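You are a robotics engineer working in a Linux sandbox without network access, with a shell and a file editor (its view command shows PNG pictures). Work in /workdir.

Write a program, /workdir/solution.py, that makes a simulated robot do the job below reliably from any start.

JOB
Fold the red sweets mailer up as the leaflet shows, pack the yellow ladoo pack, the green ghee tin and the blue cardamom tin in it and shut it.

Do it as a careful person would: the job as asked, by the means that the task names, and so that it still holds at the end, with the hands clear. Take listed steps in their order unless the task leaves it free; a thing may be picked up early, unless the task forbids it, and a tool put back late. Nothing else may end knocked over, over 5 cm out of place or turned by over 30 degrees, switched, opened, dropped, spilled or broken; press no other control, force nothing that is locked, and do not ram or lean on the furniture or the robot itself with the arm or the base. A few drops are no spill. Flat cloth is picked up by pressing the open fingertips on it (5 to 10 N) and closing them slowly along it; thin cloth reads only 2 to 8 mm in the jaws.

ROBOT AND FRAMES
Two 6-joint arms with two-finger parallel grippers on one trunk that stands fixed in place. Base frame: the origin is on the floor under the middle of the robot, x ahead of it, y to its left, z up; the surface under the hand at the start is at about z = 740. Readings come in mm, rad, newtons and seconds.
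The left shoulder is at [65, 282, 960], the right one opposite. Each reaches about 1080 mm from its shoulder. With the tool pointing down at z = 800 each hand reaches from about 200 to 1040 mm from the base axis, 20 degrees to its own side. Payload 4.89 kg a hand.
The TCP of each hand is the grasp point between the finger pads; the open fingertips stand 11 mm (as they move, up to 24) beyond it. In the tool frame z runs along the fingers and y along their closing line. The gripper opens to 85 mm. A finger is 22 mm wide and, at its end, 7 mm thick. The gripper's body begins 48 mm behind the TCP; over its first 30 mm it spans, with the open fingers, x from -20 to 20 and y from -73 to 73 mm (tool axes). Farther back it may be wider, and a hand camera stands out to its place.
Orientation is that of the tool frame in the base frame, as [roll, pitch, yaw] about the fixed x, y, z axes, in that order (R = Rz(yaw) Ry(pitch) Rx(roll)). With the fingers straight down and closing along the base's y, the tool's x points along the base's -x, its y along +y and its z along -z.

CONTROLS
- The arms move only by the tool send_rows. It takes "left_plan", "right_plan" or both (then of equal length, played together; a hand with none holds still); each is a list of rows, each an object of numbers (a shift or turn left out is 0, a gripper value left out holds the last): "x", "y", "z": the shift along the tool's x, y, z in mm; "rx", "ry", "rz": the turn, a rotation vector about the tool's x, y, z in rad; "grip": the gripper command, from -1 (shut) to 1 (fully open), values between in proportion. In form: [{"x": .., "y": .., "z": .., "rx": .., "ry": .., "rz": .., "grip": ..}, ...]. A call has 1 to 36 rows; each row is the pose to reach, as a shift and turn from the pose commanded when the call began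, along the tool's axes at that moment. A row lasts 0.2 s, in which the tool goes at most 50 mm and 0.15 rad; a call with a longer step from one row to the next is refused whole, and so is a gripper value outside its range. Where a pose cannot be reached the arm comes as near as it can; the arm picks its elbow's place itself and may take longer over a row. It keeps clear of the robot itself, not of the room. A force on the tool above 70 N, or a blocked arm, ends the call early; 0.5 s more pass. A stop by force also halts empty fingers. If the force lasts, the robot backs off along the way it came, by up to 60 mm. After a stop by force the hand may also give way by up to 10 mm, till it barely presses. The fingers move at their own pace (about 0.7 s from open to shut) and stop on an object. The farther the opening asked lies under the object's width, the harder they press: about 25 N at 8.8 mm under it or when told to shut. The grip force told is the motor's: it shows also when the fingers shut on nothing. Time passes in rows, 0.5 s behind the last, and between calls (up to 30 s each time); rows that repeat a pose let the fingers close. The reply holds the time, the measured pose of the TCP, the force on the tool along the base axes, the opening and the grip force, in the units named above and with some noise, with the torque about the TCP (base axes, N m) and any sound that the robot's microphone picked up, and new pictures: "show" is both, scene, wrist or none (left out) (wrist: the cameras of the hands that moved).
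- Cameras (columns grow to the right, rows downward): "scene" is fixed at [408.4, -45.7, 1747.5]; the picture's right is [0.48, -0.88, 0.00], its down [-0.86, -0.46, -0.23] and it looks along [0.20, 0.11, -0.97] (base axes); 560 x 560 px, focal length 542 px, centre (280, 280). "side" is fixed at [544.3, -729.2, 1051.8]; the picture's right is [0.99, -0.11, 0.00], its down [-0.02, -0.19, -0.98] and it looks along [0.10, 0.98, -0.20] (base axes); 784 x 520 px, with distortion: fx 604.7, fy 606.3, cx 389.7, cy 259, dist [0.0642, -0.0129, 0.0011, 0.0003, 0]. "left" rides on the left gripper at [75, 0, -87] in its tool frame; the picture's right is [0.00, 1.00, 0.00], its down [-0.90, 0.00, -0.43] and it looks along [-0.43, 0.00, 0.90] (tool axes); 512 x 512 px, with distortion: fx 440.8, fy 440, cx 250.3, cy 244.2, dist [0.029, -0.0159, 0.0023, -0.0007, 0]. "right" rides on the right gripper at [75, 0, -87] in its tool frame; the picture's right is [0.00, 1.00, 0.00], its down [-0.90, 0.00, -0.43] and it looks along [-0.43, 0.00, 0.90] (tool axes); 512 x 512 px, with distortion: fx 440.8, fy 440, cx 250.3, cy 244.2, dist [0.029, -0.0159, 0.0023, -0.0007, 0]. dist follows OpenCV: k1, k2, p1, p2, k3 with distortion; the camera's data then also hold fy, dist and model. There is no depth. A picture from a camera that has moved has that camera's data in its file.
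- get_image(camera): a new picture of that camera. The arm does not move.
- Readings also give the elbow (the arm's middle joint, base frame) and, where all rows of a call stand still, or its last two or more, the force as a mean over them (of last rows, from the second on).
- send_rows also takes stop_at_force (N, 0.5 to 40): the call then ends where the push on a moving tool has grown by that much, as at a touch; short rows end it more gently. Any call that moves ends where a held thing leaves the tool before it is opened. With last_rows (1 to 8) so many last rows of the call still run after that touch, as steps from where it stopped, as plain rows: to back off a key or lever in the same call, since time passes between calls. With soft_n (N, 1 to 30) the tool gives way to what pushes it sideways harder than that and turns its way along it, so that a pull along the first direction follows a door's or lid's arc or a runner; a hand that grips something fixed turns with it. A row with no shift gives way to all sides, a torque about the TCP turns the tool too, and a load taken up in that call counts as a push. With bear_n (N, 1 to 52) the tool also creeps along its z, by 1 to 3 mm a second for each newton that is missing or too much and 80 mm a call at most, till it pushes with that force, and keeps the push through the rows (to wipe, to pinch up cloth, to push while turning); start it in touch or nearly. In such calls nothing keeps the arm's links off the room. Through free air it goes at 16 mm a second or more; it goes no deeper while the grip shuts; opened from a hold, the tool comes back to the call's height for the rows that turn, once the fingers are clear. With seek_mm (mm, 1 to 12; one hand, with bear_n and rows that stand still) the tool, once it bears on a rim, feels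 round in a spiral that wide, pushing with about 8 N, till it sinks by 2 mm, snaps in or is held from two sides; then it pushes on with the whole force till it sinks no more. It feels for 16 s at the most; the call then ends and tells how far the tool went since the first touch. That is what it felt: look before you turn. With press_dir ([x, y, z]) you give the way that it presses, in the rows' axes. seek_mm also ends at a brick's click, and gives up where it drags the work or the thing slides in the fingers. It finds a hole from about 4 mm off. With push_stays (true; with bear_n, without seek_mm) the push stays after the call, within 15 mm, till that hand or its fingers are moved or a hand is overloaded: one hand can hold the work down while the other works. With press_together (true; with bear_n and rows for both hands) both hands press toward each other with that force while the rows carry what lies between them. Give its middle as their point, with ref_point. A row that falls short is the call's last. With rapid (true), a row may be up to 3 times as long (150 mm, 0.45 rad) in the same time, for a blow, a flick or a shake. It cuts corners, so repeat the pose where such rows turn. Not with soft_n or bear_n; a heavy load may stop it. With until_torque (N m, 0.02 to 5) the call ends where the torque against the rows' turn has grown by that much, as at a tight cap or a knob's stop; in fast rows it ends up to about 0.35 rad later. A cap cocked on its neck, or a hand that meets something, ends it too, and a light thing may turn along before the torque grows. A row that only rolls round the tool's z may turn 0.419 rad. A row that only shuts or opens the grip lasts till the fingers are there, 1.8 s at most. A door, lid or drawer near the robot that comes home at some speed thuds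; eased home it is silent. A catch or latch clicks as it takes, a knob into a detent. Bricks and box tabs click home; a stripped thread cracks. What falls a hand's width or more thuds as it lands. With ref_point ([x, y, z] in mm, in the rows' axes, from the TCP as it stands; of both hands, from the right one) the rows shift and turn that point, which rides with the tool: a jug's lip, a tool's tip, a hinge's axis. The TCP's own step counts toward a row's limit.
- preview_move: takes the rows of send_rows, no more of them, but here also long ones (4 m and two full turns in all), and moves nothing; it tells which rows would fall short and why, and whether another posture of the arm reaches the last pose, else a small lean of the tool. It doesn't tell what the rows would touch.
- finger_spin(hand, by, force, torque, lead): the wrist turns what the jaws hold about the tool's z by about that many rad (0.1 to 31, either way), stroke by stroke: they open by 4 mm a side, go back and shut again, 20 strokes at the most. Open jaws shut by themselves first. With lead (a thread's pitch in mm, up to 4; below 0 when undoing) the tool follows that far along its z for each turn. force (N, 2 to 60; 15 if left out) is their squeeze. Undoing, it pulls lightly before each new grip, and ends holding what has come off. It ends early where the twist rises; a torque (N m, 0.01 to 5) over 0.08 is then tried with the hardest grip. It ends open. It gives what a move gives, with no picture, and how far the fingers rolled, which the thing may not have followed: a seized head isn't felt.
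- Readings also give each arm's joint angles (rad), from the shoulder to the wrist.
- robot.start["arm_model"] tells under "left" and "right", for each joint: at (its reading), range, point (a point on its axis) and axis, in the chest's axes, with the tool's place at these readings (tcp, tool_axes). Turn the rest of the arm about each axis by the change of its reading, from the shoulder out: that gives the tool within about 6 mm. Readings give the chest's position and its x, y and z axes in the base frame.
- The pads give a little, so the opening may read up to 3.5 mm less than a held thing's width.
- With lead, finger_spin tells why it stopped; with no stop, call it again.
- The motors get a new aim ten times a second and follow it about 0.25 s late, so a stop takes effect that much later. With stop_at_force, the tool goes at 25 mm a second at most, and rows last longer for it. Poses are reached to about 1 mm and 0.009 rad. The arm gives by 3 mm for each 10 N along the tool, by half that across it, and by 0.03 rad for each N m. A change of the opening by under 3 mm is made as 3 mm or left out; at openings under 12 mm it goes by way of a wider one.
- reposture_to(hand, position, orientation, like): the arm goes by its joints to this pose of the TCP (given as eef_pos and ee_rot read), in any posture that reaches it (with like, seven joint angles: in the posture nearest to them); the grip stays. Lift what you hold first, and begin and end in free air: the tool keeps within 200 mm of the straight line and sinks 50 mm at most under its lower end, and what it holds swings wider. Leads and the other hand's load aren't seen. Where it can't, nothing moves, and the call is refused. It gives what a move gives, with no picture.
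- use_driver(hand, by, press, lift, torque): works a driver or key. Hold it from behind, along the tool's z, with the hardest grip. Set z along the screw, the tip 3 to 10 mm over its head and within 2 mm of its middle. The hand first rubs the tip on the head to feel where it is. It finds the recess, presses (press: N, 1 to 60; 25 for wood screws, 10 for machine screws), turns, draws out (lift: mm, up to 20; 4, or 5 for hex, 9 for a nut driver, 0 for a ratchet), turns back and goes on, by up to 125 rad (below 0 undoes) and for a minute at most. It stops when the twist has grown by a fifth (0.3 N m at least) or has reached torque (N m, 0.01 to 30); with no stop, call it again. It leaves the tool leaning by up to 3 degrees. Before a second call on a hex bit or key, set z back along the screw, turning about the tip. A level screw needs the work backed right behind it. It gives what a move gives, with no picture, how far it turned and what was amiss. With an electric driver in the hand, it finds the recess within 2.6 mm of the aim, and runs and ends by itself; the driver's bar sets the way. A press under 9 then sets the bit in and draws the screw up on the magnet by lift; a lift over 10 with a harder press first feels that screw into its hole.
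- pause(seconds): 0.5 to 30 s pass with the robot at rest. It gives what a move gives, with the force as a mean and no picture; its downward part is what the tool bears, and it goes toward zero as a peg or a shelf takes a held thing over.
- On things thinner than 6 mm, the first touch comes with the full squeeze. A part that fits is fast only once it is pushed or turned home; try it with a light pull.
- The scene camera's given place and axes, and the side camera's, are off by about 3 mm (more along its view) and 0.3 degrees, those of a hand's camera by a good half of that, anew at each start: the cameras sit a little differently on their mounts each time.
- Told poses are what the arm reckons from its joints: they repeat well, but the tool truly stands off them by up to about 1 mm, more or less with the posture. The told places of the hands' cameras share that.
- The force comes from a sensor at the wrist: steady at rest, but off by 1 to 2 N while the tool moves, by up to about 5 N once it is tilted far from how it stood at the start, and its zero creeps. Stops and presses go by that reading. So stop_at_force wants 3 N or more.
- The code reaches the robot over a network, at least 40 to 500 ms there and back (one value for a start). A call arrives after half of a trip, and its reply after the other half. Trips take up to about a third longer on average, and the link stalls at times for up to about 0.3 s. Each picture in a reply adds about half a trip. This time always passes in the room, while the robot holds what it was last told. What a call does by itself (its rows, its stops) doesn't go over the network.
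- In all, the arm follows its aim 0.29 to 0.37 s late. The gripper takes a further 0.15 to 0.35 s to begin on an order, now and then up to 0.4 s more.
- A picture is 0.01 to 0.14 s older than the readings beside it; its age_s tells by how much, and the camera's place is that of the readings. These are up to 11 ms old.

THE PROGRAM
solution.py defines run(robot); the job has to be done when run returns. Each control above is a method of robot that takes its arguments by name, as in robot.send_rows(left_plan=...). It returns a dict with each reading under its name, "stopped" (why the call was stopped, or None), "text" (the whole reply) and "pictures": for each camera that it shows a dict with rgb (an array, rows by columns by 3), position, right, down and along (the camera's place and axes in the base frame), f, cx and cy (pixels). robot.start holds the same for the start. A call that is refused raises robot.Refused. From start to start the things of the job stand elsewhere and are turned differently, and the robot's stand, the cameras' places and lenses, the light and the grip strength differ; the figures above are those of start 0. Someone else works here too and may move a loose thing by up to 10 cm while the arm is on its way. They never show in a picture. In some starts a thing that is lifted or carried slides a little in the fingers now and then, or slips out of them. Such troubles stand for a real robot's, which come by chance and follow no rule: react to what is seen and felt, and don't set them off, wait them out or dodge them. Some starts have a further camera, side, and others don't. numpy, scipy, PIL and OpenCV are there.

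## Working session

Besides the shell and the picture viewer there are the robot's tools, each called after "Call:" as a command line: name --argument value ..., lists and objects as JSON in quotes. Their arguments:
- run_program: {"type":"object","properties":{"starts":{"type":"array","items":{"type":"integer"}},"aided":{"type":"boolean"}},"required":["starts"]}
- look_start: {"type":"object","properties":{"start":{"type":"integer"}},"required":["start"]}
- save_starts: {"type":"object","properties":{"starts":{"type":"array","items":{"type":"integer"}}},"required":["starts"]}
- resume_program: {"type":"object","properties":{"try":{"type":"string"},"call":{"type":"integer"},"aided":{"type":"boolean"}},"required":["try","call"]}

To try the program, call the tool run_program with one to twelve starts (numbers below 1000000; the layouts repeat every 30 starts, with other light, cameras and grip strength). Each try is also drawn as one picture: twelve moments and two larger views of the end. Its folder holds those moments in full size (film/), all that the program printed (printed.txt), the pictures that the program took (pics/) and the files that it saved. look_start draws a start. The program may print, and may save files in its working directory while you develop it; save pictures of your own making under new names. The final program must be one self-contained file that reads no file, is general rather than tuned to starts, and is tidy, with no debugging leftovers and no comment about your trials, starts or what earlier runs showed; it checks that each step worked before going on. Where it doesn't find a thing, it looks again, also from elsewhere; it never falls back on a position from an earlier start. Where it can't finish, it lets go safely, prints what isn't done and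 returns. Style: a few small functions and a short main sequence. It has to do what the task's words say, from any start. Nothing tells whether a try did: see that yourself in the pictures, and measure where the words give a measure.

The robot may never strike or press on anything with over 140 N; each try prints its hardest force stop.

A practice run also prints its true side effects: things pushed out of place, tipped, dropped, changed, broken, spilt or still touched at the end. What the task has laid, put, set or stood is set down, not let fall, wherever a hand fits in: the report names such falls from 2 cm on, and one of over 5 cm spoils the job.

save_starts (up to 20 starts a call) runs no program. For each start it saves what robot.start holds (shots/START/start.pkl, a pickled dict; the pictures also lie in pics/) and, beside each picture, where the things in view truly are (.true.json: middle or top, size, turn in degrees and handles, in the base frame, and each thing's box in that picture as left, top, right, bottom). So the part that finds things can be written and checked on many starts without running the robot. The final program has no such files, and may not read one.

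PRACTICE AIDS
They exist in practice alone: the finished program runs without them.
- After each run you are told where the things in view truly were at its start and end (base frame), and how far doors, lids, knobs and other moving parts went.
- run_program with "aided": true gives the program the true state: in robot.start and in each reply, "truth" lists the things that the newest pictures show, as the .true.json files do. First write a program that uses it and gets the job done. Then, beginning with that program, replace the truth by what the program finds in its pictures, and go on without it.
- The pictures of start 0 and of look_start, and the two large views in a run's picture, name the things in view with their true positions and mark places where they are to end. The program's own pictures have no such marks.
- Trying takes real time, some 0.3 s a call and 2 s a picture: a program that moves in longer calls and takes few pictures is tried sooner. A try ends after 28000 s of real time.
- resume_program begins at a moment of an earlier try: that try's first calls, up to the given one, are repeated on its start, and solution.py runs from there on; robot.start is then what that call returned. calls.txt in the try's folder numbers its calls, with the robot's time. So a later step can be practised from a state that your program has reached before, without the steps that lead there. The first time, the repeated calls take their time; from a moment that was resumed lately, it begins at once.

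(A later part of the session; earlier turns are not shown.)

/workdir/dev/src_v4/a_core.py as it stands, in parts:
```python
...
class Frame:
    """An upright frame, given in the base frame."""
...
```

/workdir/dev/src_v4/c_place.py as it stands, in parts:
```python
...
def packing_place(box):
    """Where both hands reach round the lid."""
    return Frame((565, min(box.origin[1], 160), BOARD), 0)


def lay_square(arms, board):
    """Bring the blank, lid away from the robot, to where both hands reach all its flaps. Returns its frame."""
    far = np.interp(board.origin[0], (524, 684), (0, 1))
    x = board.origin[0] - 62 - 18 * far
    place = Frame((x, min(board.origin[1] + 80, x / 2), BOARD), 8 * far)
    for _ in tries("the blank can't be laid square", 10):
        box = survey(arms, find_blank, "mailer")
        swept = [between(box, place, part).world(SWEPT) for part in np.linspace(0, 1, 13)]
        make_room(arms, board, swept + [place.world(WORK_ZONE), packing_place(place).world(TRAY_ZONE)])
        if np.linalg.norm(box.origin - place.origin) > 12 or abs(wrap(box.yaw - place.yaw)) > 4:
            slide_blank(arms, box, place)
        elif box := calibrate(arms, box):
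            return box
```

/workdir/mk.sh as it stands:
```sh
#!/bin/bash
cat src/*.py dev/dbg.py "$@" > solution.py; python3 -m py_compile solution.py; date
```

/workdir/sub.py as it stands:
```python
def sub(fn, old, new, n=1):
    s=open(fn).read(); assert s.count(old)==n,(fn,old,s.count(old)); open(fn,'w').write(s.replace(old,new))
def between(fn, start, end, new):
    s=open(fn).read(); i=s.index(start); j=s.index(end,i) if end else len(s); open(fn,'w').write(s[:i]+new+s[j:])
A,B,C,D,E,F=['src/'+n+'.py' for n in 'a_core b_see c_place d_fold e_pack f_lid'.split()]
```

```bash
cd /workdir && cat src/e_pack.py src/f_lid.py dev/m5.py dev/dbg.py
```

```text
# ---------------------------------------------------------------- moving the goods

# In the mailer's frame, with margins: what the blank covers as it slides, where the right hand works on it, and the tray.
SWEPT = np.array([(x, s * y, 0) for s in HAND for x, y in ((-150, 165), (-75, 255), (75, 255), (235, 165), (325, 95))[::s]])
WORK_ZONE = np.array([(-215, 300, 0), (-215, -60, 0), (-175, -175, 0), (-70, -235, 0), (-40, -325, 0), (40, -325, 0),
                      (70, -250, 0), (125, -250, 0), (135, -195, 0), (330, -195, 0), (330, 300, 0)])
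TRAY_ZONE = np.array([(-130, 300, 0), (-130, -150, 0), (0, -185, 0), (170, -185, 0), (170, 300, 0)])


def spot_goods(arms, board, goods):
    """Look down on the board's right end, from more places if need be, till some goods are seen. Returns their places by name."""
    spots = {}
    for x, y in ((0, -350), (-40, -480), (60, -250), (-80, -250)):
        arms.hop({RIGHT: overhead(RIGHT, board.world((x, y, 0)), 500)}, wait=2)
        view = arms.look(RIGHT)
        spots = {good.name: seen[1][:2] for good in goods if (seen := silhouette(view, board, good))} | spots
        if len(spots) == len(goods):
            return spots
    raise GiveUp("the " + " and the ".join(good.name for good in goods if good.name not in spots) + " can't be seen")


def locate(arms, board, good):
    """Measure how a good stands or lies, by two close views."""
    for _ in tries(f"the {good.name} can't be made out"):
        spot, views = spot_goods(arms, board, [good])[good.name], []
        for camera in (-X, -Y):
            arms.hop({RIGHT: Pose(np.array([*spot, BOARD + 110]), tool_axes(camera), OPEN)}, 110, wait=2)
            views.append(arms.look(RIGHT))
        keep(good, views)
        if seen := fit_good(views, board, good):
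            return seen


def holds(arms, good):
    return -3.2 < arms.pose(RIGHT).gap - good.size[1] < 4


def take(arms, good, seen):
    """Grip a good by its top. Returns where its middle is in the hand, and the hand's lean against it; None if it was missed."""
    up, width = seen.axes[:, 2], good.size[1]
    tilt, toward = np.degrees(np.arccos(min(up[2], 1))), unit(up * (1, 1, 0) + 1e-6 * Y)
    camera = -toward if good.round else turn(np.cross(toward, Z), tilt) @ seen.axes[:, 0]
    axes = tool_axes(camera * (-1 if camera[0] > 0 and tilt < 60 else 1), toward, min(tilt, 60))
    middle = fingertip(width) - (good.size[2] / 2 - 17 + 7 * (tilt > 60)) * Z
    above = Pose(seen.middle - axes @ (middle + 40 * Z), axes, width + 16)
    arms.hop({RIGHT: above}, 110)
    if not arms.touch(RIGHT, 40 * axes[:, 2], 5, step=5):
        arms.move({RIGHT: [arms.aim[RIGHT]._replace(gap=width - 5)]}, wait=3)
        log("gap", arms.pose(RIGHT).gap)
        if holds(arms, good):
            return middle, turn(Y, min(0, 60 - tilt))
        arms.move({RIGHT: [arms.aim[RIGHT]._replace(gap=width + 16)]}, wait=3)
    arms.travel({RIGHT: [above]})
    return None


def put(arms, good, held, frame, place):
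    """Stand the held good on a place of a frame, by touch, and open the jaws. False if it was lost on the way."""
    middle, lean = held
    down = frame.pose(place + good.size[2] / 2 * Z, tool_axes(good.camera) @ lean, good.size[1] - 5, middle)
    arms.hop({RIGHT: shifted(down, 55 * Z)})
    tell("over")
    if not holds(arms, good):
        return False
    arms.move({RIGHT: [shifted(down, 20 * Z)]}, wait=1)
    arms.touch(RIGHT, -28 * Z, 3, step=3)
    log("down", arms.pose(RIGHT).p - down.p, arms.force(RIGHT))
    let_go(arms, RIGHT, good.size[1] + 7, 40)
    tell("put")
    return True


def clearance(spot, zones):
    return min(-cv2.pointPolygonTest(zone[:, :2].astype("f4"), tuple(map(float, spot)), True) for zone in zones)


def radius(good):
    return good.size[0] / 2 if good.round else np.hypot(*good.size[:2]) / 2


def park(arms, board, good, others, zones):
    """Stand a good on the nearest place of the board that is clear of the others and of some zones."""
    spots = spot_goods(arms, board, others)

    def cost(place):
        spot = board.world(place)[:2]
        room = min([clearance(spot, zones) - 8] + [np.linalg.norm(spot - spots[g.name]) - radius(g) - 35 for g in others])
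        return np.linalg.norm(spot - seen.middle[:2]) + 100 * max(0, radius(good) - room, np.linalg.norm(spot - SHOULDER[RIGHT]) - 860)

    half = BOARD_HALF - good.size[:2] / 2 - 12
    places = [np.array([x, y, 0]) for x in np.linspace(-half[0], half[0], 37) for y in np.linspace(-half[1], 0, 31)]
    for _ in tries(f"the {good.name} can't be moved aside", 4):
        seen = locate(arms, board, good)
        if (held := take(arms, good, seen)) and put(arms, good, held, board, min(places, key=cost)):
            return


def make_room(arms, board, zones):
    """Move the goods out of some zones."""
    spots = spot_goods(arms, board, GOODS)
    for good in GOODS:
        log("room", clearance(spots[good.name], zones) - radius(good))
        if clearance(spots[good.name], zones) < radius(good):
            park(arms, board, good, [g for g in GOODS if g is not good], zones)


def place_tray(arms, box, place):
    """Pinch the tray's left wall and slide it to a place. Returns its frame."""
    at = lambda frame, gap: frame.pose((-10, 89.7, 52), tool_axes(), gap)
    for _ in tries("the tray can't be slid", 4):
        box, _ = sight(arms, box, LEFT, SIDE_FACE)
        if np.linalg.norm(box.origin - place.origin) < 15 and abs(wrap(box.yaw - place.yaw)) < 6:
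            return box
        arms.hop({LEFT: at(box, 30)})
        if pinch(arms, {LEFT: at(box, 7)}):
            box = place
            arms.move({LEFT: [at(box, 7)]}, wait=2)
            tell("slid")
            let_go(arms, LEFT, 30, 30)


def is_packed(arms, box, good):
    """Look down into the tray: the good has to hide the red floor at its place."""
    arms.hop({RIGHT: overhead(RIGHT, box.world(-15 * X), 320)}, wait=2)
    view = arms.look(RIGHT)
    keep(box, [view])
    top = np.column_stack([AROUND * good.size[:2] / 3, np.full(len(AROUND), good.size[2])]) + good.place
    log("covered", view.at(view.red, box.world(top), outside=1).mean() * 100)
    return view.at(view.red, box.world(top), outside=1).mean() < 0.7


def pack(arms, board, box, good, others):
    """Stand a good at its place in the tray. Returns the tray's frame."""
    for _ in tries(f"the {good.name} is not packed", 6):
        seen = locate(arms, board, good)
        if seen.axes[2, 2] < cos(8):
            park(arms, board, good, others, [box.world(TRAY_ZONE)])
        elif held := take(arms, good, seen):
            past_wing = box.pose((-15, -215, CLEAR), tool_axes(good.camera), good.size[1] - 5, np.zeros(3))
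            arms.hop({RIGHT: past_wing}, wait=0)
            box, _ = sight(arms, box, LEFT, SIDE_FACE)
            put(arms, good, held, box, good.place)
            if is_packed(arms, box, good):
                return box


# ---------------------------------------------------------------- shutting the lid

def on_lid(lid, point):
    """A point given for the upright lid (X outward, Z from its crease), with the lid turned forward by an angle."""
    return np.array([59.5, 0, 64.5]) + turn(Y, -lid) @ point


def at_wing(box, side, wing=0, lid=0, gap=0.0, off=0):
    """The hand at the outer corner of a wing, or a distance off it."""
    ray = turn(Z, side * wing) @ (side * Y)
    axes = turn(Y, -lid) @ tool_axes(ray, ray, 22)
    return box.pose(on_lid(lid, side * 82 * Y + 42 * ray + 73 * Z) - off * axes[:, 2], axes, gap)


def take_wings(arms, box, lid=-18):
    """Pinch both wings of the lid, which leans back, and set it upright by them. Returns the tray's frame."""
    def astride(side, off):
        return shifted(at_wing(box, side, gap=70, off=off), -box.R @ X * 82 * sin(lid))

    for _ in tries("the fingers miss the lid's wings"):
        box, _ = sight(arms, box, LEFT, SIDE_FACE)
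        arms.travel({s: [shifted(astride(s, 50), box.R @ Y * s * 50), astride(s, 50)] for s in HAND}, wait=0)
        arms.move({s: [astride(s, 0)] + [at_wing(box, s, gap=16)] * 3 for s in HAND}, step=12, wait=1)
        if pinch(arms, {s: at_wing(box, s) for s in HAND}):
            return box


def leave_wing(arms, box, side, wing, lid):
    arms.move({side: [at_wing(box, side, wing, lid, 14)]}, wait=3)
    off = at_wing(box, side, wing, lid, 14, 32)
    arms.travel({side: [off, off, shifted(off, box.R @ Y * side * 75)]}, step=25, wait=0)


def crease_tuck(arms, box):
    """Pinch the tuck flap and turn it forward about its crease. The lid is let come a little forward with it."""
    def at(tuck, lid, gap=0.0, height=35):
        spot = on_lid(lid, 114.6 * Z + turn(Y, -tuck) @ (15 * Y + height * Z))
        return box.pose(spot, turn(Y, -lid - tuck) @ tool_axes(Y), gap)

    for _ in tries("the fingers miss the tuck flap"):
        box, _ = sight(arms, box, LEFT, SIDE_FACE)
        above = at(0, -20, 80, 75)
        arms.hop({LEFT: above}, above.p[2] - BOARD, wait=0)
        arms.move({LEFT: [at(0, -20, 80)]}, step=20, wait=1)
        if pinch(arms, {LEFT: at(0, -20)}):
            break
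    arms.move({LEFT: [at(a, np.interp(a, (0, 16, 98), (-20, -14, -13))) for a in range(8, 99, 6)]}, step=15, wait=2)
    tell("104")
    back = [at(a, np.interp(a, (48, 98), (-17, -13))) for a in range(88, 47, -8)]
    arms.move({LEFT: back + [at(48, -17, 30)] * 4 + [at(48, -17, 30, 85)]}, step=15)
    tell("off")


def sink_wings(arms, box):
    """Roll both pinched wings in, and lower the lid by them till they are inside the side walls."""
    arms.move({s: [at_wing(box, s, a) for a in range(8, 97, 8)] for s in HAND}, wait=2)
    tell("rolled")
    arms.move({s: [at_wing(box, s, 96, a) for a in range(6, 43, 6)] for s in HAND}, wait=2)
    tell("sunk")


def tuck_in(arms, box):
    """Take the lid over from the wings, steer the tuck flap behind the front wall and press the lid home."""
    def astride(lid, tuck, gap=None):
        top = on_lid(lid, np.array([1.5, -20, 86]))
        chord = top - on_lid(lid, 114.6 * Z + turn(Y, -tuck) @ np.array([1.5, -20, 30]))
        lean, gap = (0, gap) if gap else (np.degrees(np.arctan2(chord[2], chord[0])), np.linalg.norm(chord))
        axes = tool_axes(-Y, -X, lean)
        return box.pose(top, axes, gap, fingertip(gap, np.sign(axes[0, 1])))

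    def backstop(x, y, z):
        return box.pose((x, y, z), tool_axes(Y, X + Y, 30))

    leave_wing(arms, box, RIGHT, 96, 42)
    tell("R off")
    arms.hop({RIGHT: shifted(astride(42, 50), 15 * Z)}, 200, wait=0)
    arms.move({RIGHT: [astride(42, 50)]}, wait=1)
    tell("R on top")
    leave_wing(arms, box, LEFT, 96, 42)
    tell("L off")
    arms.move({RIGHT: [astride(48, 54), astride(54, 60)]})
    arms.travel({LEFT: [backstop(90, 190, 110), backstop(85, 20, 45)]}, step=30, wait=0)
    arms.move({LEFT: [backstop(70, 10, 45)]}, wait=1)
    tell("backstop")
    arms.move({RIGHT: [astride(54, a) for a in range(66, 127, 6)]}, wait=2)
    tell("114")
    arms.move({RIGHT: [astride(a, 126) for a in (58, 62, 66, 70)]}, wait=2)
    tell("70")
    arms.move({RIGHT: [astride(70, 90), astride(72, 60), astride(74, 0, 62)]}, wait=1)
    tell("open")
    arms.move({RIGHT: [astride(a, 0, 62) for a in (78, 82, 86)]}, step=5, wait=1)
    tell("86")
    arms.bear(RIGHT, -Z, 12, wait=8)
    tell("home")
    retire(arms, box, LEFT, RIGHT)


def is_shut(arms, box):
    """Look across the top of the box: nothing red may stand over its front."""
    arms.travel({LEFT: [box.pose((-20, 190, 75), tool_axes(Y, Y, 35), OPEN)]}, wait=2)
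    view = arms.look(LEFT)
    keep(box, [view])
    retire(arms, box, LEFT)
    return view.at(view.red, box.world([(x, 0, 84) for x in range(-50, 0, 5)]), outside=1).mean() < 0.15


def shut_lid(arms, box):
    """Fold the lid's flaps, shut it and see that it stays shut."""
    retire(arms, box, RIGHT)
    crease_tuck(arms, box)
    box = take_wings(arms, box)
    sink_wings(arms, box)
    tuck_in(arms, box)
    for attempt in tries("the lid doesn't stay shut"):
        box, _ = sight(arms, box, LEFT, SIDE_FACE)
        if is_shut(arms, box):
            return
        arms.hop({RIGHT: box.pose((-35, -20, 110), tool_axes(-Y))})
        arms.bear(RIGHT, -Z, 12 + 5 * attempt, wait=20)
        retire(arms, box, RIGHT)


def give_up(arms):
    """Set down what the right hand carries, open both hands and lift them clear."""
    for side in HAND:
        try:
            if arms.pose(side).gap > 30 and arms.reply[f"{HAND[side]}_grasp_force"] > 8:
                arms.touch(side, (TABLE + 25 - arms.pose(side).p[2]) * Z, step=5)
            let_go(arms, side, min(OPEN, arms.pose(side).gap + 14), 30)
            arms.travel({side: [shifted(arms.aim[side], 100 * Z)]})
        except (GiveUp, arms.robot.Refused) as why:
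            print(f"The {HAND[side]} hand is not clear: {why}.")


RESUME = None


def run(robot):
    arms, board, box = restore(robot, *RESUME[1:]) if RESUME else (begin(robot), None, None)
    names = ['start', 'square', 'ends', 'sides', 'placed', 'packed']
    at = names.index(RESUME[0]) if RESUME else 0
    try:
        if at < 1:
            board = survey(arms, find_board, "board")
            box = lay_square(arms, board); ckpt('square', arms, board, box)
        if at < 2:
            box = fold_ends(arms, box); ckpt('ends', arms, board, box)
        if at < 3:
            box = fold_sides(arms, box); ckpt('sides', arms, board, box)
        if at < 4:
            box = place_tray(arms, box, packing_place(box)); ckpt('placed', arms, board, box)
        if at < 5:
            for k, good in enumerate(GOODS):
                box = pack(arms, board, box, good, GOODS[k + 1:])
            ckpt('packed', arms, board, box)
        shut_lid(arms, box)
        tell('end', ('scene', 'left', 'right')); out('DONE')
    except GiveUp as why:
        print("not done:", why); tell('gave up'); out('GAVE UP', why)
        give_up(arms)
    finally:
        dump()


# ---- debug
import os
import pickle
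DBG = {}; CAMS = ('scene',); KEPT = []
def out(*a):
    if DBG.get('print'): return print(*a)
    with open('log.txt', 'a') as f: print(*a, file=f)
def keep(what, views):
    KEPT.append(dict(n=DBG['arms'].robot.n, what=what.name if hasattr(what, 'name') else (what.origin, what.yaw), pics=[v.picture for v in views], mount=views[0].mount.copy(), truth=DBG.get('last')))
def compare(box):
    m = (DBG.get('last') or {}).get('M')
    out('   [%d] Frame((%.1f,%.1f,752),%.2f)' % (DBG['arms'].robot.n, *box.origin[:2], box.yaw), 'error' if m else '', *(np.round([*(box.origin[:2] - m['centre'][:2]), wrap(box.yaw - m['yaw'] - 90)], 1) if m else ()))
def dump():
    out('mounts', {s: np.round(m, 2).tolist() for s, m in DBG['arms'].mount.items()})
    pickle.dump(KEPT, open('kept.pkl', 'wb'))
def log(*a):
    out('  ', *[np.round(x, 1).tolist() if isinstance(x, (np.ndarray, float, np.floating)) else x for x in a])
def truth(r):
    return {t['name'].replace('red sweets mailer', 'M').strip(): t for t in r.get('truth', [])}
class Spy:
    def __init__(s, robot): s.r = robot; s.n = 0; s.start = robot.start; s.Refused = getattr(robot, 'Refused', Exception)
    def __getattr__(s, name):
        f = getattr(s.r, name)
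        def g(**k):
            r = f(**k); s.n += 1
            if name == 'get_image': DBG['last'] = truth(r)
            if name == 'get_image' and 'click' in r.get('text', '') and k['camera'] == 'scene': DBG['arms'].clicks += r['text'].count('click'); out('   clicks in picture')
            extra = [l for l in r.get('text', '').split('\n') if l and not l.startswith(('t:', 'left_', 'right_', 'chest', 'left joints', 'right joints', 'truth', 'stops so far'))]
            if extra and name != 'get_image' and not DBG.get('quiet') and not (len(extra) == 1 and 'as much as was asked' in extra[0]): out(f'   msg[{s.n}]:', ' | '.join(extra)[:260])
            return r
        return g
def tell(label, cams=None):
    arms = DBG['arms']
    if DBG.get('quiet'): return out(f'[{arms.robot.n}] {label}')
    T = {}
    for c in cams or CAMS: T.update(truth(arms.robot.get_image(camera=c)))
    DBG['T'] = T
    ang = ' '.join(f"{''.join(w[0] for w in n.split()[1:]) if n != 'M lid' else 'lid'}={t['now']:.{DBG.get('digits', 0)}f}" for n, t in sorted(T.items()) if 'now' in t and abs(t['now']) > 1.5)
    if DBG.get('only'): ang = ' '.join(a for a in ang.split() if a.split('=')[0] in DBG['only'])
    m = T.get('M', {})
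    if m:
        b = Frame((*m['centre'][:2], 752), m['yaw'] + 90)
        inside = [(g.name.split()[1][0], np.round(b.local(T[g.name]['centre'])[:2]).astype(int).tolist()) for g in GOODS if g.name in T]
        inside = ''.join(f'{n}{p}' for n, p in inside if abs(p[1]) < 90 and abs(p[0]) < 60)
        if inside: ang = ' '.join(a for a in ang.split() if a.split('=')[0] in ('lid', 'tf', 'llw', 'rlw')) + ' ' + inside
    hs = ' '.join(f"{HAND[h][0].upper()}{np.round(arms.force(h), 0).astype(int).tolist()}" for h in HAND).replace(', ', ',')
    out(f"[{arms.robot.n}] {label}: M{[int(v) for v in m.get('centre', [])]} y{m.get('yaw')} t{m.get('tilt')} {ang} | {hs}".replace(', ', ','))
def begin(robot, first=0):
    arms = Arms(Spy(robot)); arms.robot.n = first; DBG['arms'] = arms; return arms
def true_box(cams=None):
    if 'box' in DBG: return DBG['box']
    tell('box', cams); m = DBG['M'] = DBG['T'].get('M') or DBG['M']; return Frame((*m['centre'][:2], 752), m['yaw'] + 90)
def ckpt(name, arms, board, box):
    out('CKPT', name, arms.robot.n, repr(dict(t=arms.reply['t'], mount={s: np.round(m, 2).tolist() for s, m in arms.mount.items()}, **{k: (np.round(f.origin, 1).tolist(), round(float(f.yaw), 2)) for k, f in (('board', board), ('box', box)) if f})))
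def restore(robot, n, state):
    arms = begin(robot, n); arms.mount = {s: np.array(m) for s, m in state['mount'].items()}
    return arms, Frame(*state['board']), Frame(*state['box'])
```

```bash
cd /workdir && cat > /tmp/p.py <<'EOF'
from sub import *
sub(C, "return Frame((565, min(box.origin[1], 160), BOARD), 0)", "return Frame((578, min(box.origin[1], 145), BOARD), 0)")
sub(C, """    x = board.origin[0] - 62 - 18 * far
    place = Frame((x, min(board.origin[1] + 80, x / 2), BOARD), 8 * far)""",
"""    x = board.origin[0] - 54 - 26 * far
    place = Frame((x, min(board.origin[1] + 80, np.interp(x, (465, 510), (175, 245))), BOARD), 8 * far)""")
sub(C, "np.linalg.norm(box.origin - place.origin) > 12", "np.linalg.norm(box.origin - place.origin) > 10")
sub(E, "np.linalg.norm(box.origin - place.origin) < 15 and", "np.linalg.norm(box.origin - place.origin) < 12 and")
EOF
python3 /tmp/p.py || (cp /tmp/p.py ./p_.py && python3 p_.py; rm p_.py); ./mk.sh dev/m5.py; cat dev/dry6.py; cat dev/prev.py; cat dev/dry8.py
```

```text
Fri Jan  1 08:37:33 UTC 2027
"""whole program, dry, with stubbed vision: python3 -m dev.dry6 starts..."""
import sys; sys.path.insert(0,'/workdir')
import numpy as np, solution as S, pickle
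from dev import dry
from dev.dry4 import truths
O={k:getattr(S,k) for k in ('slide_blank','put','place_tray','take')}
class V:
    red=None
    def at(s,*a,**k): return np.zeros(1)
def go(s):
    T=truths(s); dry.START=pickle.load(open(f'/workdir/shots/{s}/start.pkl','rb'))
    if 'pale packing board' not in T: return
    b=T['pale packing board']; board=S.Frame((*b['centre'][:2],752),S.wrap(b['yaw']+90,180))
    st={'box':S.Frame((*T['M']['centre'][:2],752),T['M']['yaw']+90),'n':0,'moves':[]}
    G={}
    for g in S.GOODS:
        t=T[g.name]; G[g.name]=S.Solid(np.array(t['centre'],float),S.turn(S.X,t['tilt'])@S.turn(S.Z,t['yaw']))
    S.Arms.look=lambda *a:V(); S.find_board=lambda v:board; S.find_blank=lambda v:st['box']; S.fit_mailer=lambda *a,**k:st['box']
    S.silhouette=lambda v,b,g:(0,G[g.name].middle,0); S.fit_good=lambda v,b,g:G[g.name]; S.holds=lambda *a:True
    S.ckpt=S.keep=S.compare=S.dump=S.out=lambda *a:None
    def slide(arms,a,b): O['slide_blank'](arms,a,b); st['box']=S.plan_stroke(a,b)[0][-1]; st['n']+=1
    def tray(arms,a,b):
        lg=S.let_go
        def moved(*x): st['box']=b; lg(*x)
        S.let_go=moved; r=O['place_tray'](arms,a,b); S.let_go=lg; return r
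    def put(arms,g,held,fr,pl):
        O['put'](arms,g,held,fr,pl); new=S.Solid(fr.world(pl+g.size[2]/2*S.Z),fr.R)
        if fr is board: st['moves'].append(f"{g.name.split()[1]}{np.round(board.local(G[g.name].middle)[:2]).astype(int).tolist()}>{np.round(pl[:2]).astype(int).tolist()}")
        G[g.name]=new; return True
    S.slide_blank=slide; S.put=put; S.place_tray=tray
    t0=S.Arms.touch
    S.Arms.touch=lambda self,side,way,force=3,step=1.5:(self.move({side:[S.shifted(self.aim[side],way)]},step) and False) if force==5 else t0(self,side,way,force,step)
    b0=S.Arms.bear
    S.Arms.bear=lambda self,side,d,force,*a,**k:self.move({side:[S.shifted(self.aim[side],-7.4*S.Z)]}) if force==50 else b0(self,side,d,force,*a,**k)
    res=dry.dry(*board.origin[:2],0,0,0,show=False); S.Arms.touch=t0; S.Arms.bear=b0
    ALL[s]=dry.ROWS; print(s,board.origin[:2],'strokes',st['n'],*st['moves'])
    for k,v in res.items():
        v=[x for x in v if float(x.split('=')[1].split('(')[0])<(11 if x.startswith('arms') else LIM)]
        if v: print('      ',k,*v)
LIM=30; ALL={}
for s in (map(int,sys.argv[1:]) if sys.argv[1:] else range(30)): go(s)
pickle.dump(ALL,open('/workdir/dev/rows.pkl','wb'))
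import pickle, numpy as np, re
from scipy.spatial.transform import Rotation as Rot
def run(robot):
    ALL = pickle.load(open('/workdir/dev/rows.pkl', 'rb')); st = robot.start; f = open('log.txt', 'w')
    P0 = {h: (np.array(st[h + '_eef_pos']), Rot.from_euler('xyz', st[h + '_ee_rot']).as_matrix()) for h in ('left', 'right')}
    far = lambda a, b: (max(np.linalg.norm(a[h][0] - b[h][0]) for h in P0), max(Rot.from_matrix(a[h][1].T @ b[h][1]).magnitude() for h in P0))
    for s, rows in ALL.items():
        keep = [rows[0]]
        for r, nxt in zip(rows, rows[1:]):
            d, a = far(r[1], keep[-1][1]); d2, a2 = far(nxt[1], r[1]); d3, a3 = far(nxt[1], keep[-1][1])
            if d > 60 or a > 0.3 or ((d > 8 or a > 0.05) and (d3 < d + 0.8 * d2 or d2 + a2 < 1e-3)): keep.append(r)
        i = 0; n = 0; found = {}
        while i < len(keep):
            part = []; prev = P0; D = A = 0
            for r in keep[i:i + 36]:
                d, a = far(r[1], prev); D += d; A += a; prev = r[1]
                if D > 3800 or A > 11.5: break
                part.append(r)
            plan = {h + '_plan': [dict(zip(('x', 'y', 'z', 'rx', 'ry', 'rz', 'grip'), map(float, (*R.T @ (r[1][h][0] - p), *Rot.from_matrix(R.T @ r[1][h][1]).as_rotvec(), r[1][h][2] / 42.5 - 1)))) for r in part] for h, (p, R) in P0.items()}
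            try: t = robot.preview_move(**plan)['text']
            except Exception as e: t = 'row 1 refused ' + str(e)
            t = ' | '.join(l for l in t.split('\n') if l and not l.startswith(('t:', 'left_', 'right_', 'chest', 'left joints', 'right joints')))
            bad = [int(x) for x in re.findall(r'row (\d+)', t)]; n += 1
            if bad:
                k = min(bad[0], len(part)) - 1
                key = t[0].upper() + ':' + part[k][0].split('>')[-1] + ':' + ('body' if 'body' in t else 'post' if 'this posture' in t else 'far' if 'far' in t or 'reach' in t[:90] else t[30:90])
                m = re.search(r'short by ([0-9.]+) mm and ([0-9.]+)', t); v = float(m.group(1)) + 100 * float(m.group(2)) if m else 0
                found[key] = max(found.get(key, 0), v); i += k + 1
            else: i += len(part)
        print(s, *[f'{k}={v:.0f}' for k, v in found.items()], file=f, flush=True)
import sys; sys.path.insert(0,'/workdir')
import numpy as np, solution as S, pickle
from dev import dry
class V:
    red=None
    def at(s,*a,**k): return np.zeros(1)
S.Arms.look=lambda *a:V(); S.keep=S.compare=S.dump=S.out=lambda *a:None
dry.judge=lambda *a:{}
ALL={}
def go(x,y,yaw,lid=False):
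    box=S.Frame((x,y,752),yaw); S.fit_mailer=lambda *a,**k:box
    def fn(robot):
        arms=S.begin(robot); S.retire(arms,box,1,-1)
        if lid: S.shut_lid(arms,box)
        else: S.calibrate(arms,box); S.fold_ends(arms,box); S.fold_sides(arms,box)
    dry.dry(x,y,0,0,yaw,fn,show=False); ALL[('lid',x,y,yaw) if lid else (x,y,yaw)]=dry.ROWS
exec(sys.argv[1])
pickle.dump(ALL,open('/workdir/dev/rows.pkl','wb')); print(len(ALL))
```

```bash
cd /workdir && grep -n "578\|54 - 26\|> 10 or\|< 12 and" src/*.py; time python3 -m dev.dry6 2>&1 | cut -c1-170 | grep -v "^   " | tail -32
```

```text
src/c_place.py:75:    return Frame((578, min(box.origin[1], 145), BOARD), 0)
src/c_place.py:81:    x = board.origin[0] - 54 - 26 * far
src/c_place.py:87:        if np.linalg.norm(box.origin - place.origin) > 10 or abs(wrap(box.yaw - place.yaw)) > 4:
src/e_pack.py:114:        if np.linalg.norm(box.origin - place.origin) < 12 and abs(wrap(box.yaw - place.yaw)) < 6:
0 [684. 145.] strokes 1 ghee[11, -133]>[113, -152]
1 [545. 159.] strokes 1 ladoo[81, -260]>[91, -295] cardamom[-143, -146]>[-167, -216]
3 [524. 150.] strokes 1 ghee[66, -198]>[103, -224]
5 [522.  64.] strokes 1 ghee[-26, -212]>[-31, -285] cardamom[-90, -366]>[-94, -308]
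6 [578. 116.] strokes 1
7 [581. 198.] strokes 1 ladoo[-133, -263]>[-164, -254] cardamom[128, -222]>[125, -267] ghee[-133, -361]>[-134, -305]
8 [524.   0.] strokes 1 ladoo[-138, -351]>[-137, -305]
9 [632.  43.] strokes 1 cardamom[-117, -201]>[-136, -216]
10 [580.  73.] strokes 1 cardamom[3, -220]>[-84, -277]
11 [634. 110.] strokes 1 ghee[-25, -208]>[-21, -274] cardamom[71, -353]>[73, -308]
12 [524. 150.] strokes 1 ghee[18, -159]>[41, -254] cardamom[-143, -223]>[-157, -236] ladoo[-11, -359]>[-55, -305]
14 [624. 100.] strokes 2 cardamom[-119, -178]>[-136, -205]
15 [524.   0.] strokes 2 cardamom[-124, -220]>[-157, -216]
17 [524. 150.] strokes 1 cardamom[-67, -287]>[-125, -287] ghee[43, -358]>[41, -305]
20 [581. 148.] strokes 1 ladoo[63, -152]>[100, -244] ghee[-77, -355]>[-72, -305]
21 [674. 128.] strokes 1 ladoo[63, -156]>[91, -224] ghee[-130, -203]>[-134, -214] cardamom[-84, -111]>[-84, -277]
22 [530.  69.] strokes 1
23 [684.  77.] strokes 1
25 [534. 163.] strokes 1 ladoo[99, -238]>[109, -264] ghee[-21, -356]>[-21, -305]
26 [574.  50.] strokes 1 ladoo[28, -239]>[55, -244] ghee[24, -362]>[21, -305]
28 [581. 150.] strokes 1 ladoo[110, -179]>[109, -254] ghee[-58, -189]>[-134, -214] cardamom[-9, -359]>[-10, -308]
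real	0m17.696s
user	0m15.495s
sys	0m2.264s
```

```bash
cd /workdir && cp dev/prev.py solution.py
```

```text
(no output)
```

Call:
run_program --starts '[0]' --aided true

```text
start 0: the program ran to its end; ended at 46 s after 317 calls; force stops 0; side effects: none; picture: runs/057_start0/film.png
truly, at the start (base frame, mm): red sweets mailer middle [600.0, 219.0, 753.0], turned -89.0 degrees; yellow ladoo pack middle [768.0, -110.0, 770.0], turned 34.0 degrees; red sweets mailer inside top [604.0, 219.0, 755.0], turned -89.0 degrees; green ghee tin middle [697.0, 12.0, 770.0], turned 160.0 degrees; blue cardamom tin middle [580.0, -134.0, 767.0], turned -45.0 degrees; red sweets mailer left front ear middle [508.0, 333.0, 753.0], turned to -0.0 degrees (shut 90.0, open 0.0); red sweets mailer front wall middle [509.0, 217.0, 753.0], turned to 0.0 degrees (shut 90.0, open 0.0); red sweets mailer left outer wall middle [597.0, 344.0, 753.0], turned to 0.0 degrees (shut 90.0, open 0.0); red sweets mailer left wall top middle [597.0, 378.0, 753.0], turned to -0.0 degrees (shut 90.0, open 0.0); red sweets mailer left inner wall middle [596.0, 413.0, 753.0], turned to -0.0 degrees (shut 90.0, open 0.0); red sweets mailer left back ear middle [687.0, 336.0, 753.0], turned to 0.0 degrees (shut 90.0, open 0.0); red sweets mailer back wall middle [690.0, 220.0, 753.0], turned to -0.0 degrees (shut 90.0, open 0.0); red sweets mailer right front ear middle [512.0, 101.0, 753.0], turned to -0.0 degrees (shut 90.0, open 0.0); red sweets mailer right outer wall middle [602.0, 94.0, 753.0], turned to 0.0 degrees (shut 90.0, open 0.0); pale packing board middle [684.0, 145.0, 746.0], turned -89.0 degrees; red sweets mailer right inner wall middle [603.0, 24.0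, 753.0], turned to -0.0 degrees (shut 90.0, open 0.0)
truly, at the end (base frame, mm): red sweets mailer middle [600.0, 219.0, 753.0], turned -89.0 degrees; yellow ladoo pack middle [768.0, -110.0, 770.0], turned 34.0 degrees; red sweets mailer inside top [604.0, 219.0, 755.0], turned -89.0 degrees; green ghee tin middle [697.0, 12.0, 770.0], turned 160.0 degrees; blue cardamom tin middle [580.0, -134.0, 767.0], turned -45.0 degrees; red sweets mailer left front ear middle [508.0, 333.0, 753.0], turned to -0.0 degrees (shut 90.0, open 0.0); red sweets mailer front wall middle [509.0, 217.0, 753.0], turned to 0.0 degrees (shut 90.0, open 0.0); red sweets mailer left outer wall middle [597.0, 344.0, 753.0], turned to 0.0 degrees (shut 90.0, open 0.0); red sweets mailer left wall top middle [597.0, 378.0, 753.0], turned to -0.0 degrees (shut 90.0, open 0.0); red sweets mailer left inner wall middle [596.0, 413.0, 753.0], turned to -0.0 degrees (shut 90.0, open 0.0); red sweets mailer left back ear middle [687.0, 336.0, 753.0], turned to 0.0 degrees (shut 90.0, open 0.0); red sweets mailer back wall middle [690.0, 220.0, 753.0], turned to -0.0 degrees (shut 90.0, open 0.0); red sweets mailer right front ear middle [512.0, 101.0, 753.0], turned to -0.0 degrees (shut 90.0, open 0.0); red sweets mailer right outer wall middle [602.0, 94.0, 753.0], turned to 0.0 degrees (shut 90.0, open 0.0); pale packing board middle [684.0, 145.0, 746.0], turned -89.0 degrees; red sweets mailer right inner wall middle [603.0, 24.0, 753.0], turned to -0.0 degrees (shut 90.0, open 0.0)
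truly, parts that move: red sweets mailer left front ear turns from 90 (shut) to 0 (open) degrees: -0 at the start, -0 to -0 on the way, -0 at the end; red sweets mailer front wall turns from 90 (shut) to 0 (open) degrees: 0 at the start, 0 to 0 on the way, 0 at the end; red sweets mailer left outer wall turns from 90 (shut) to 0 (open) degrees: 0 at the start, 0 to 0 on the way, 0 at the end; red sweets mailer left wall top turns from 90 (shut) to 0 (open) degrees: -0 at the start, -0 to -0 on the way, -0 at the end; red sweets mailer left inner wall turns from 90 (shut) to 0 (open) degrees: -0 at the start, -0 to -0 on the way, -0 at the end; red sweets mailer left back ear turns from 90 (shut) to 0 (open) degrees: 0 at the start, 0 to 0 on the way, 0 at the end; red sweets mailer back wall turns from 90 (shut) to 0 (open) degrees: -0 at the start, -0 to -0 on the way, -0 at the end; red sweets mailer right front ear turns from 90 (shut) to 0 (open) degrees: -0 at the start, -0 to -0 on the way, -0 at the end
```

```bash
cd /workdir && cat runs/057_start0/log.txt; ./mk.sh dev/m5.py
```

```text
0
1
3
5
6
7
8
9
10
11
12
14
15
17
20
21
22
23
25
26
28
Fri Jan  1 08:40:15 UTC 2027
```

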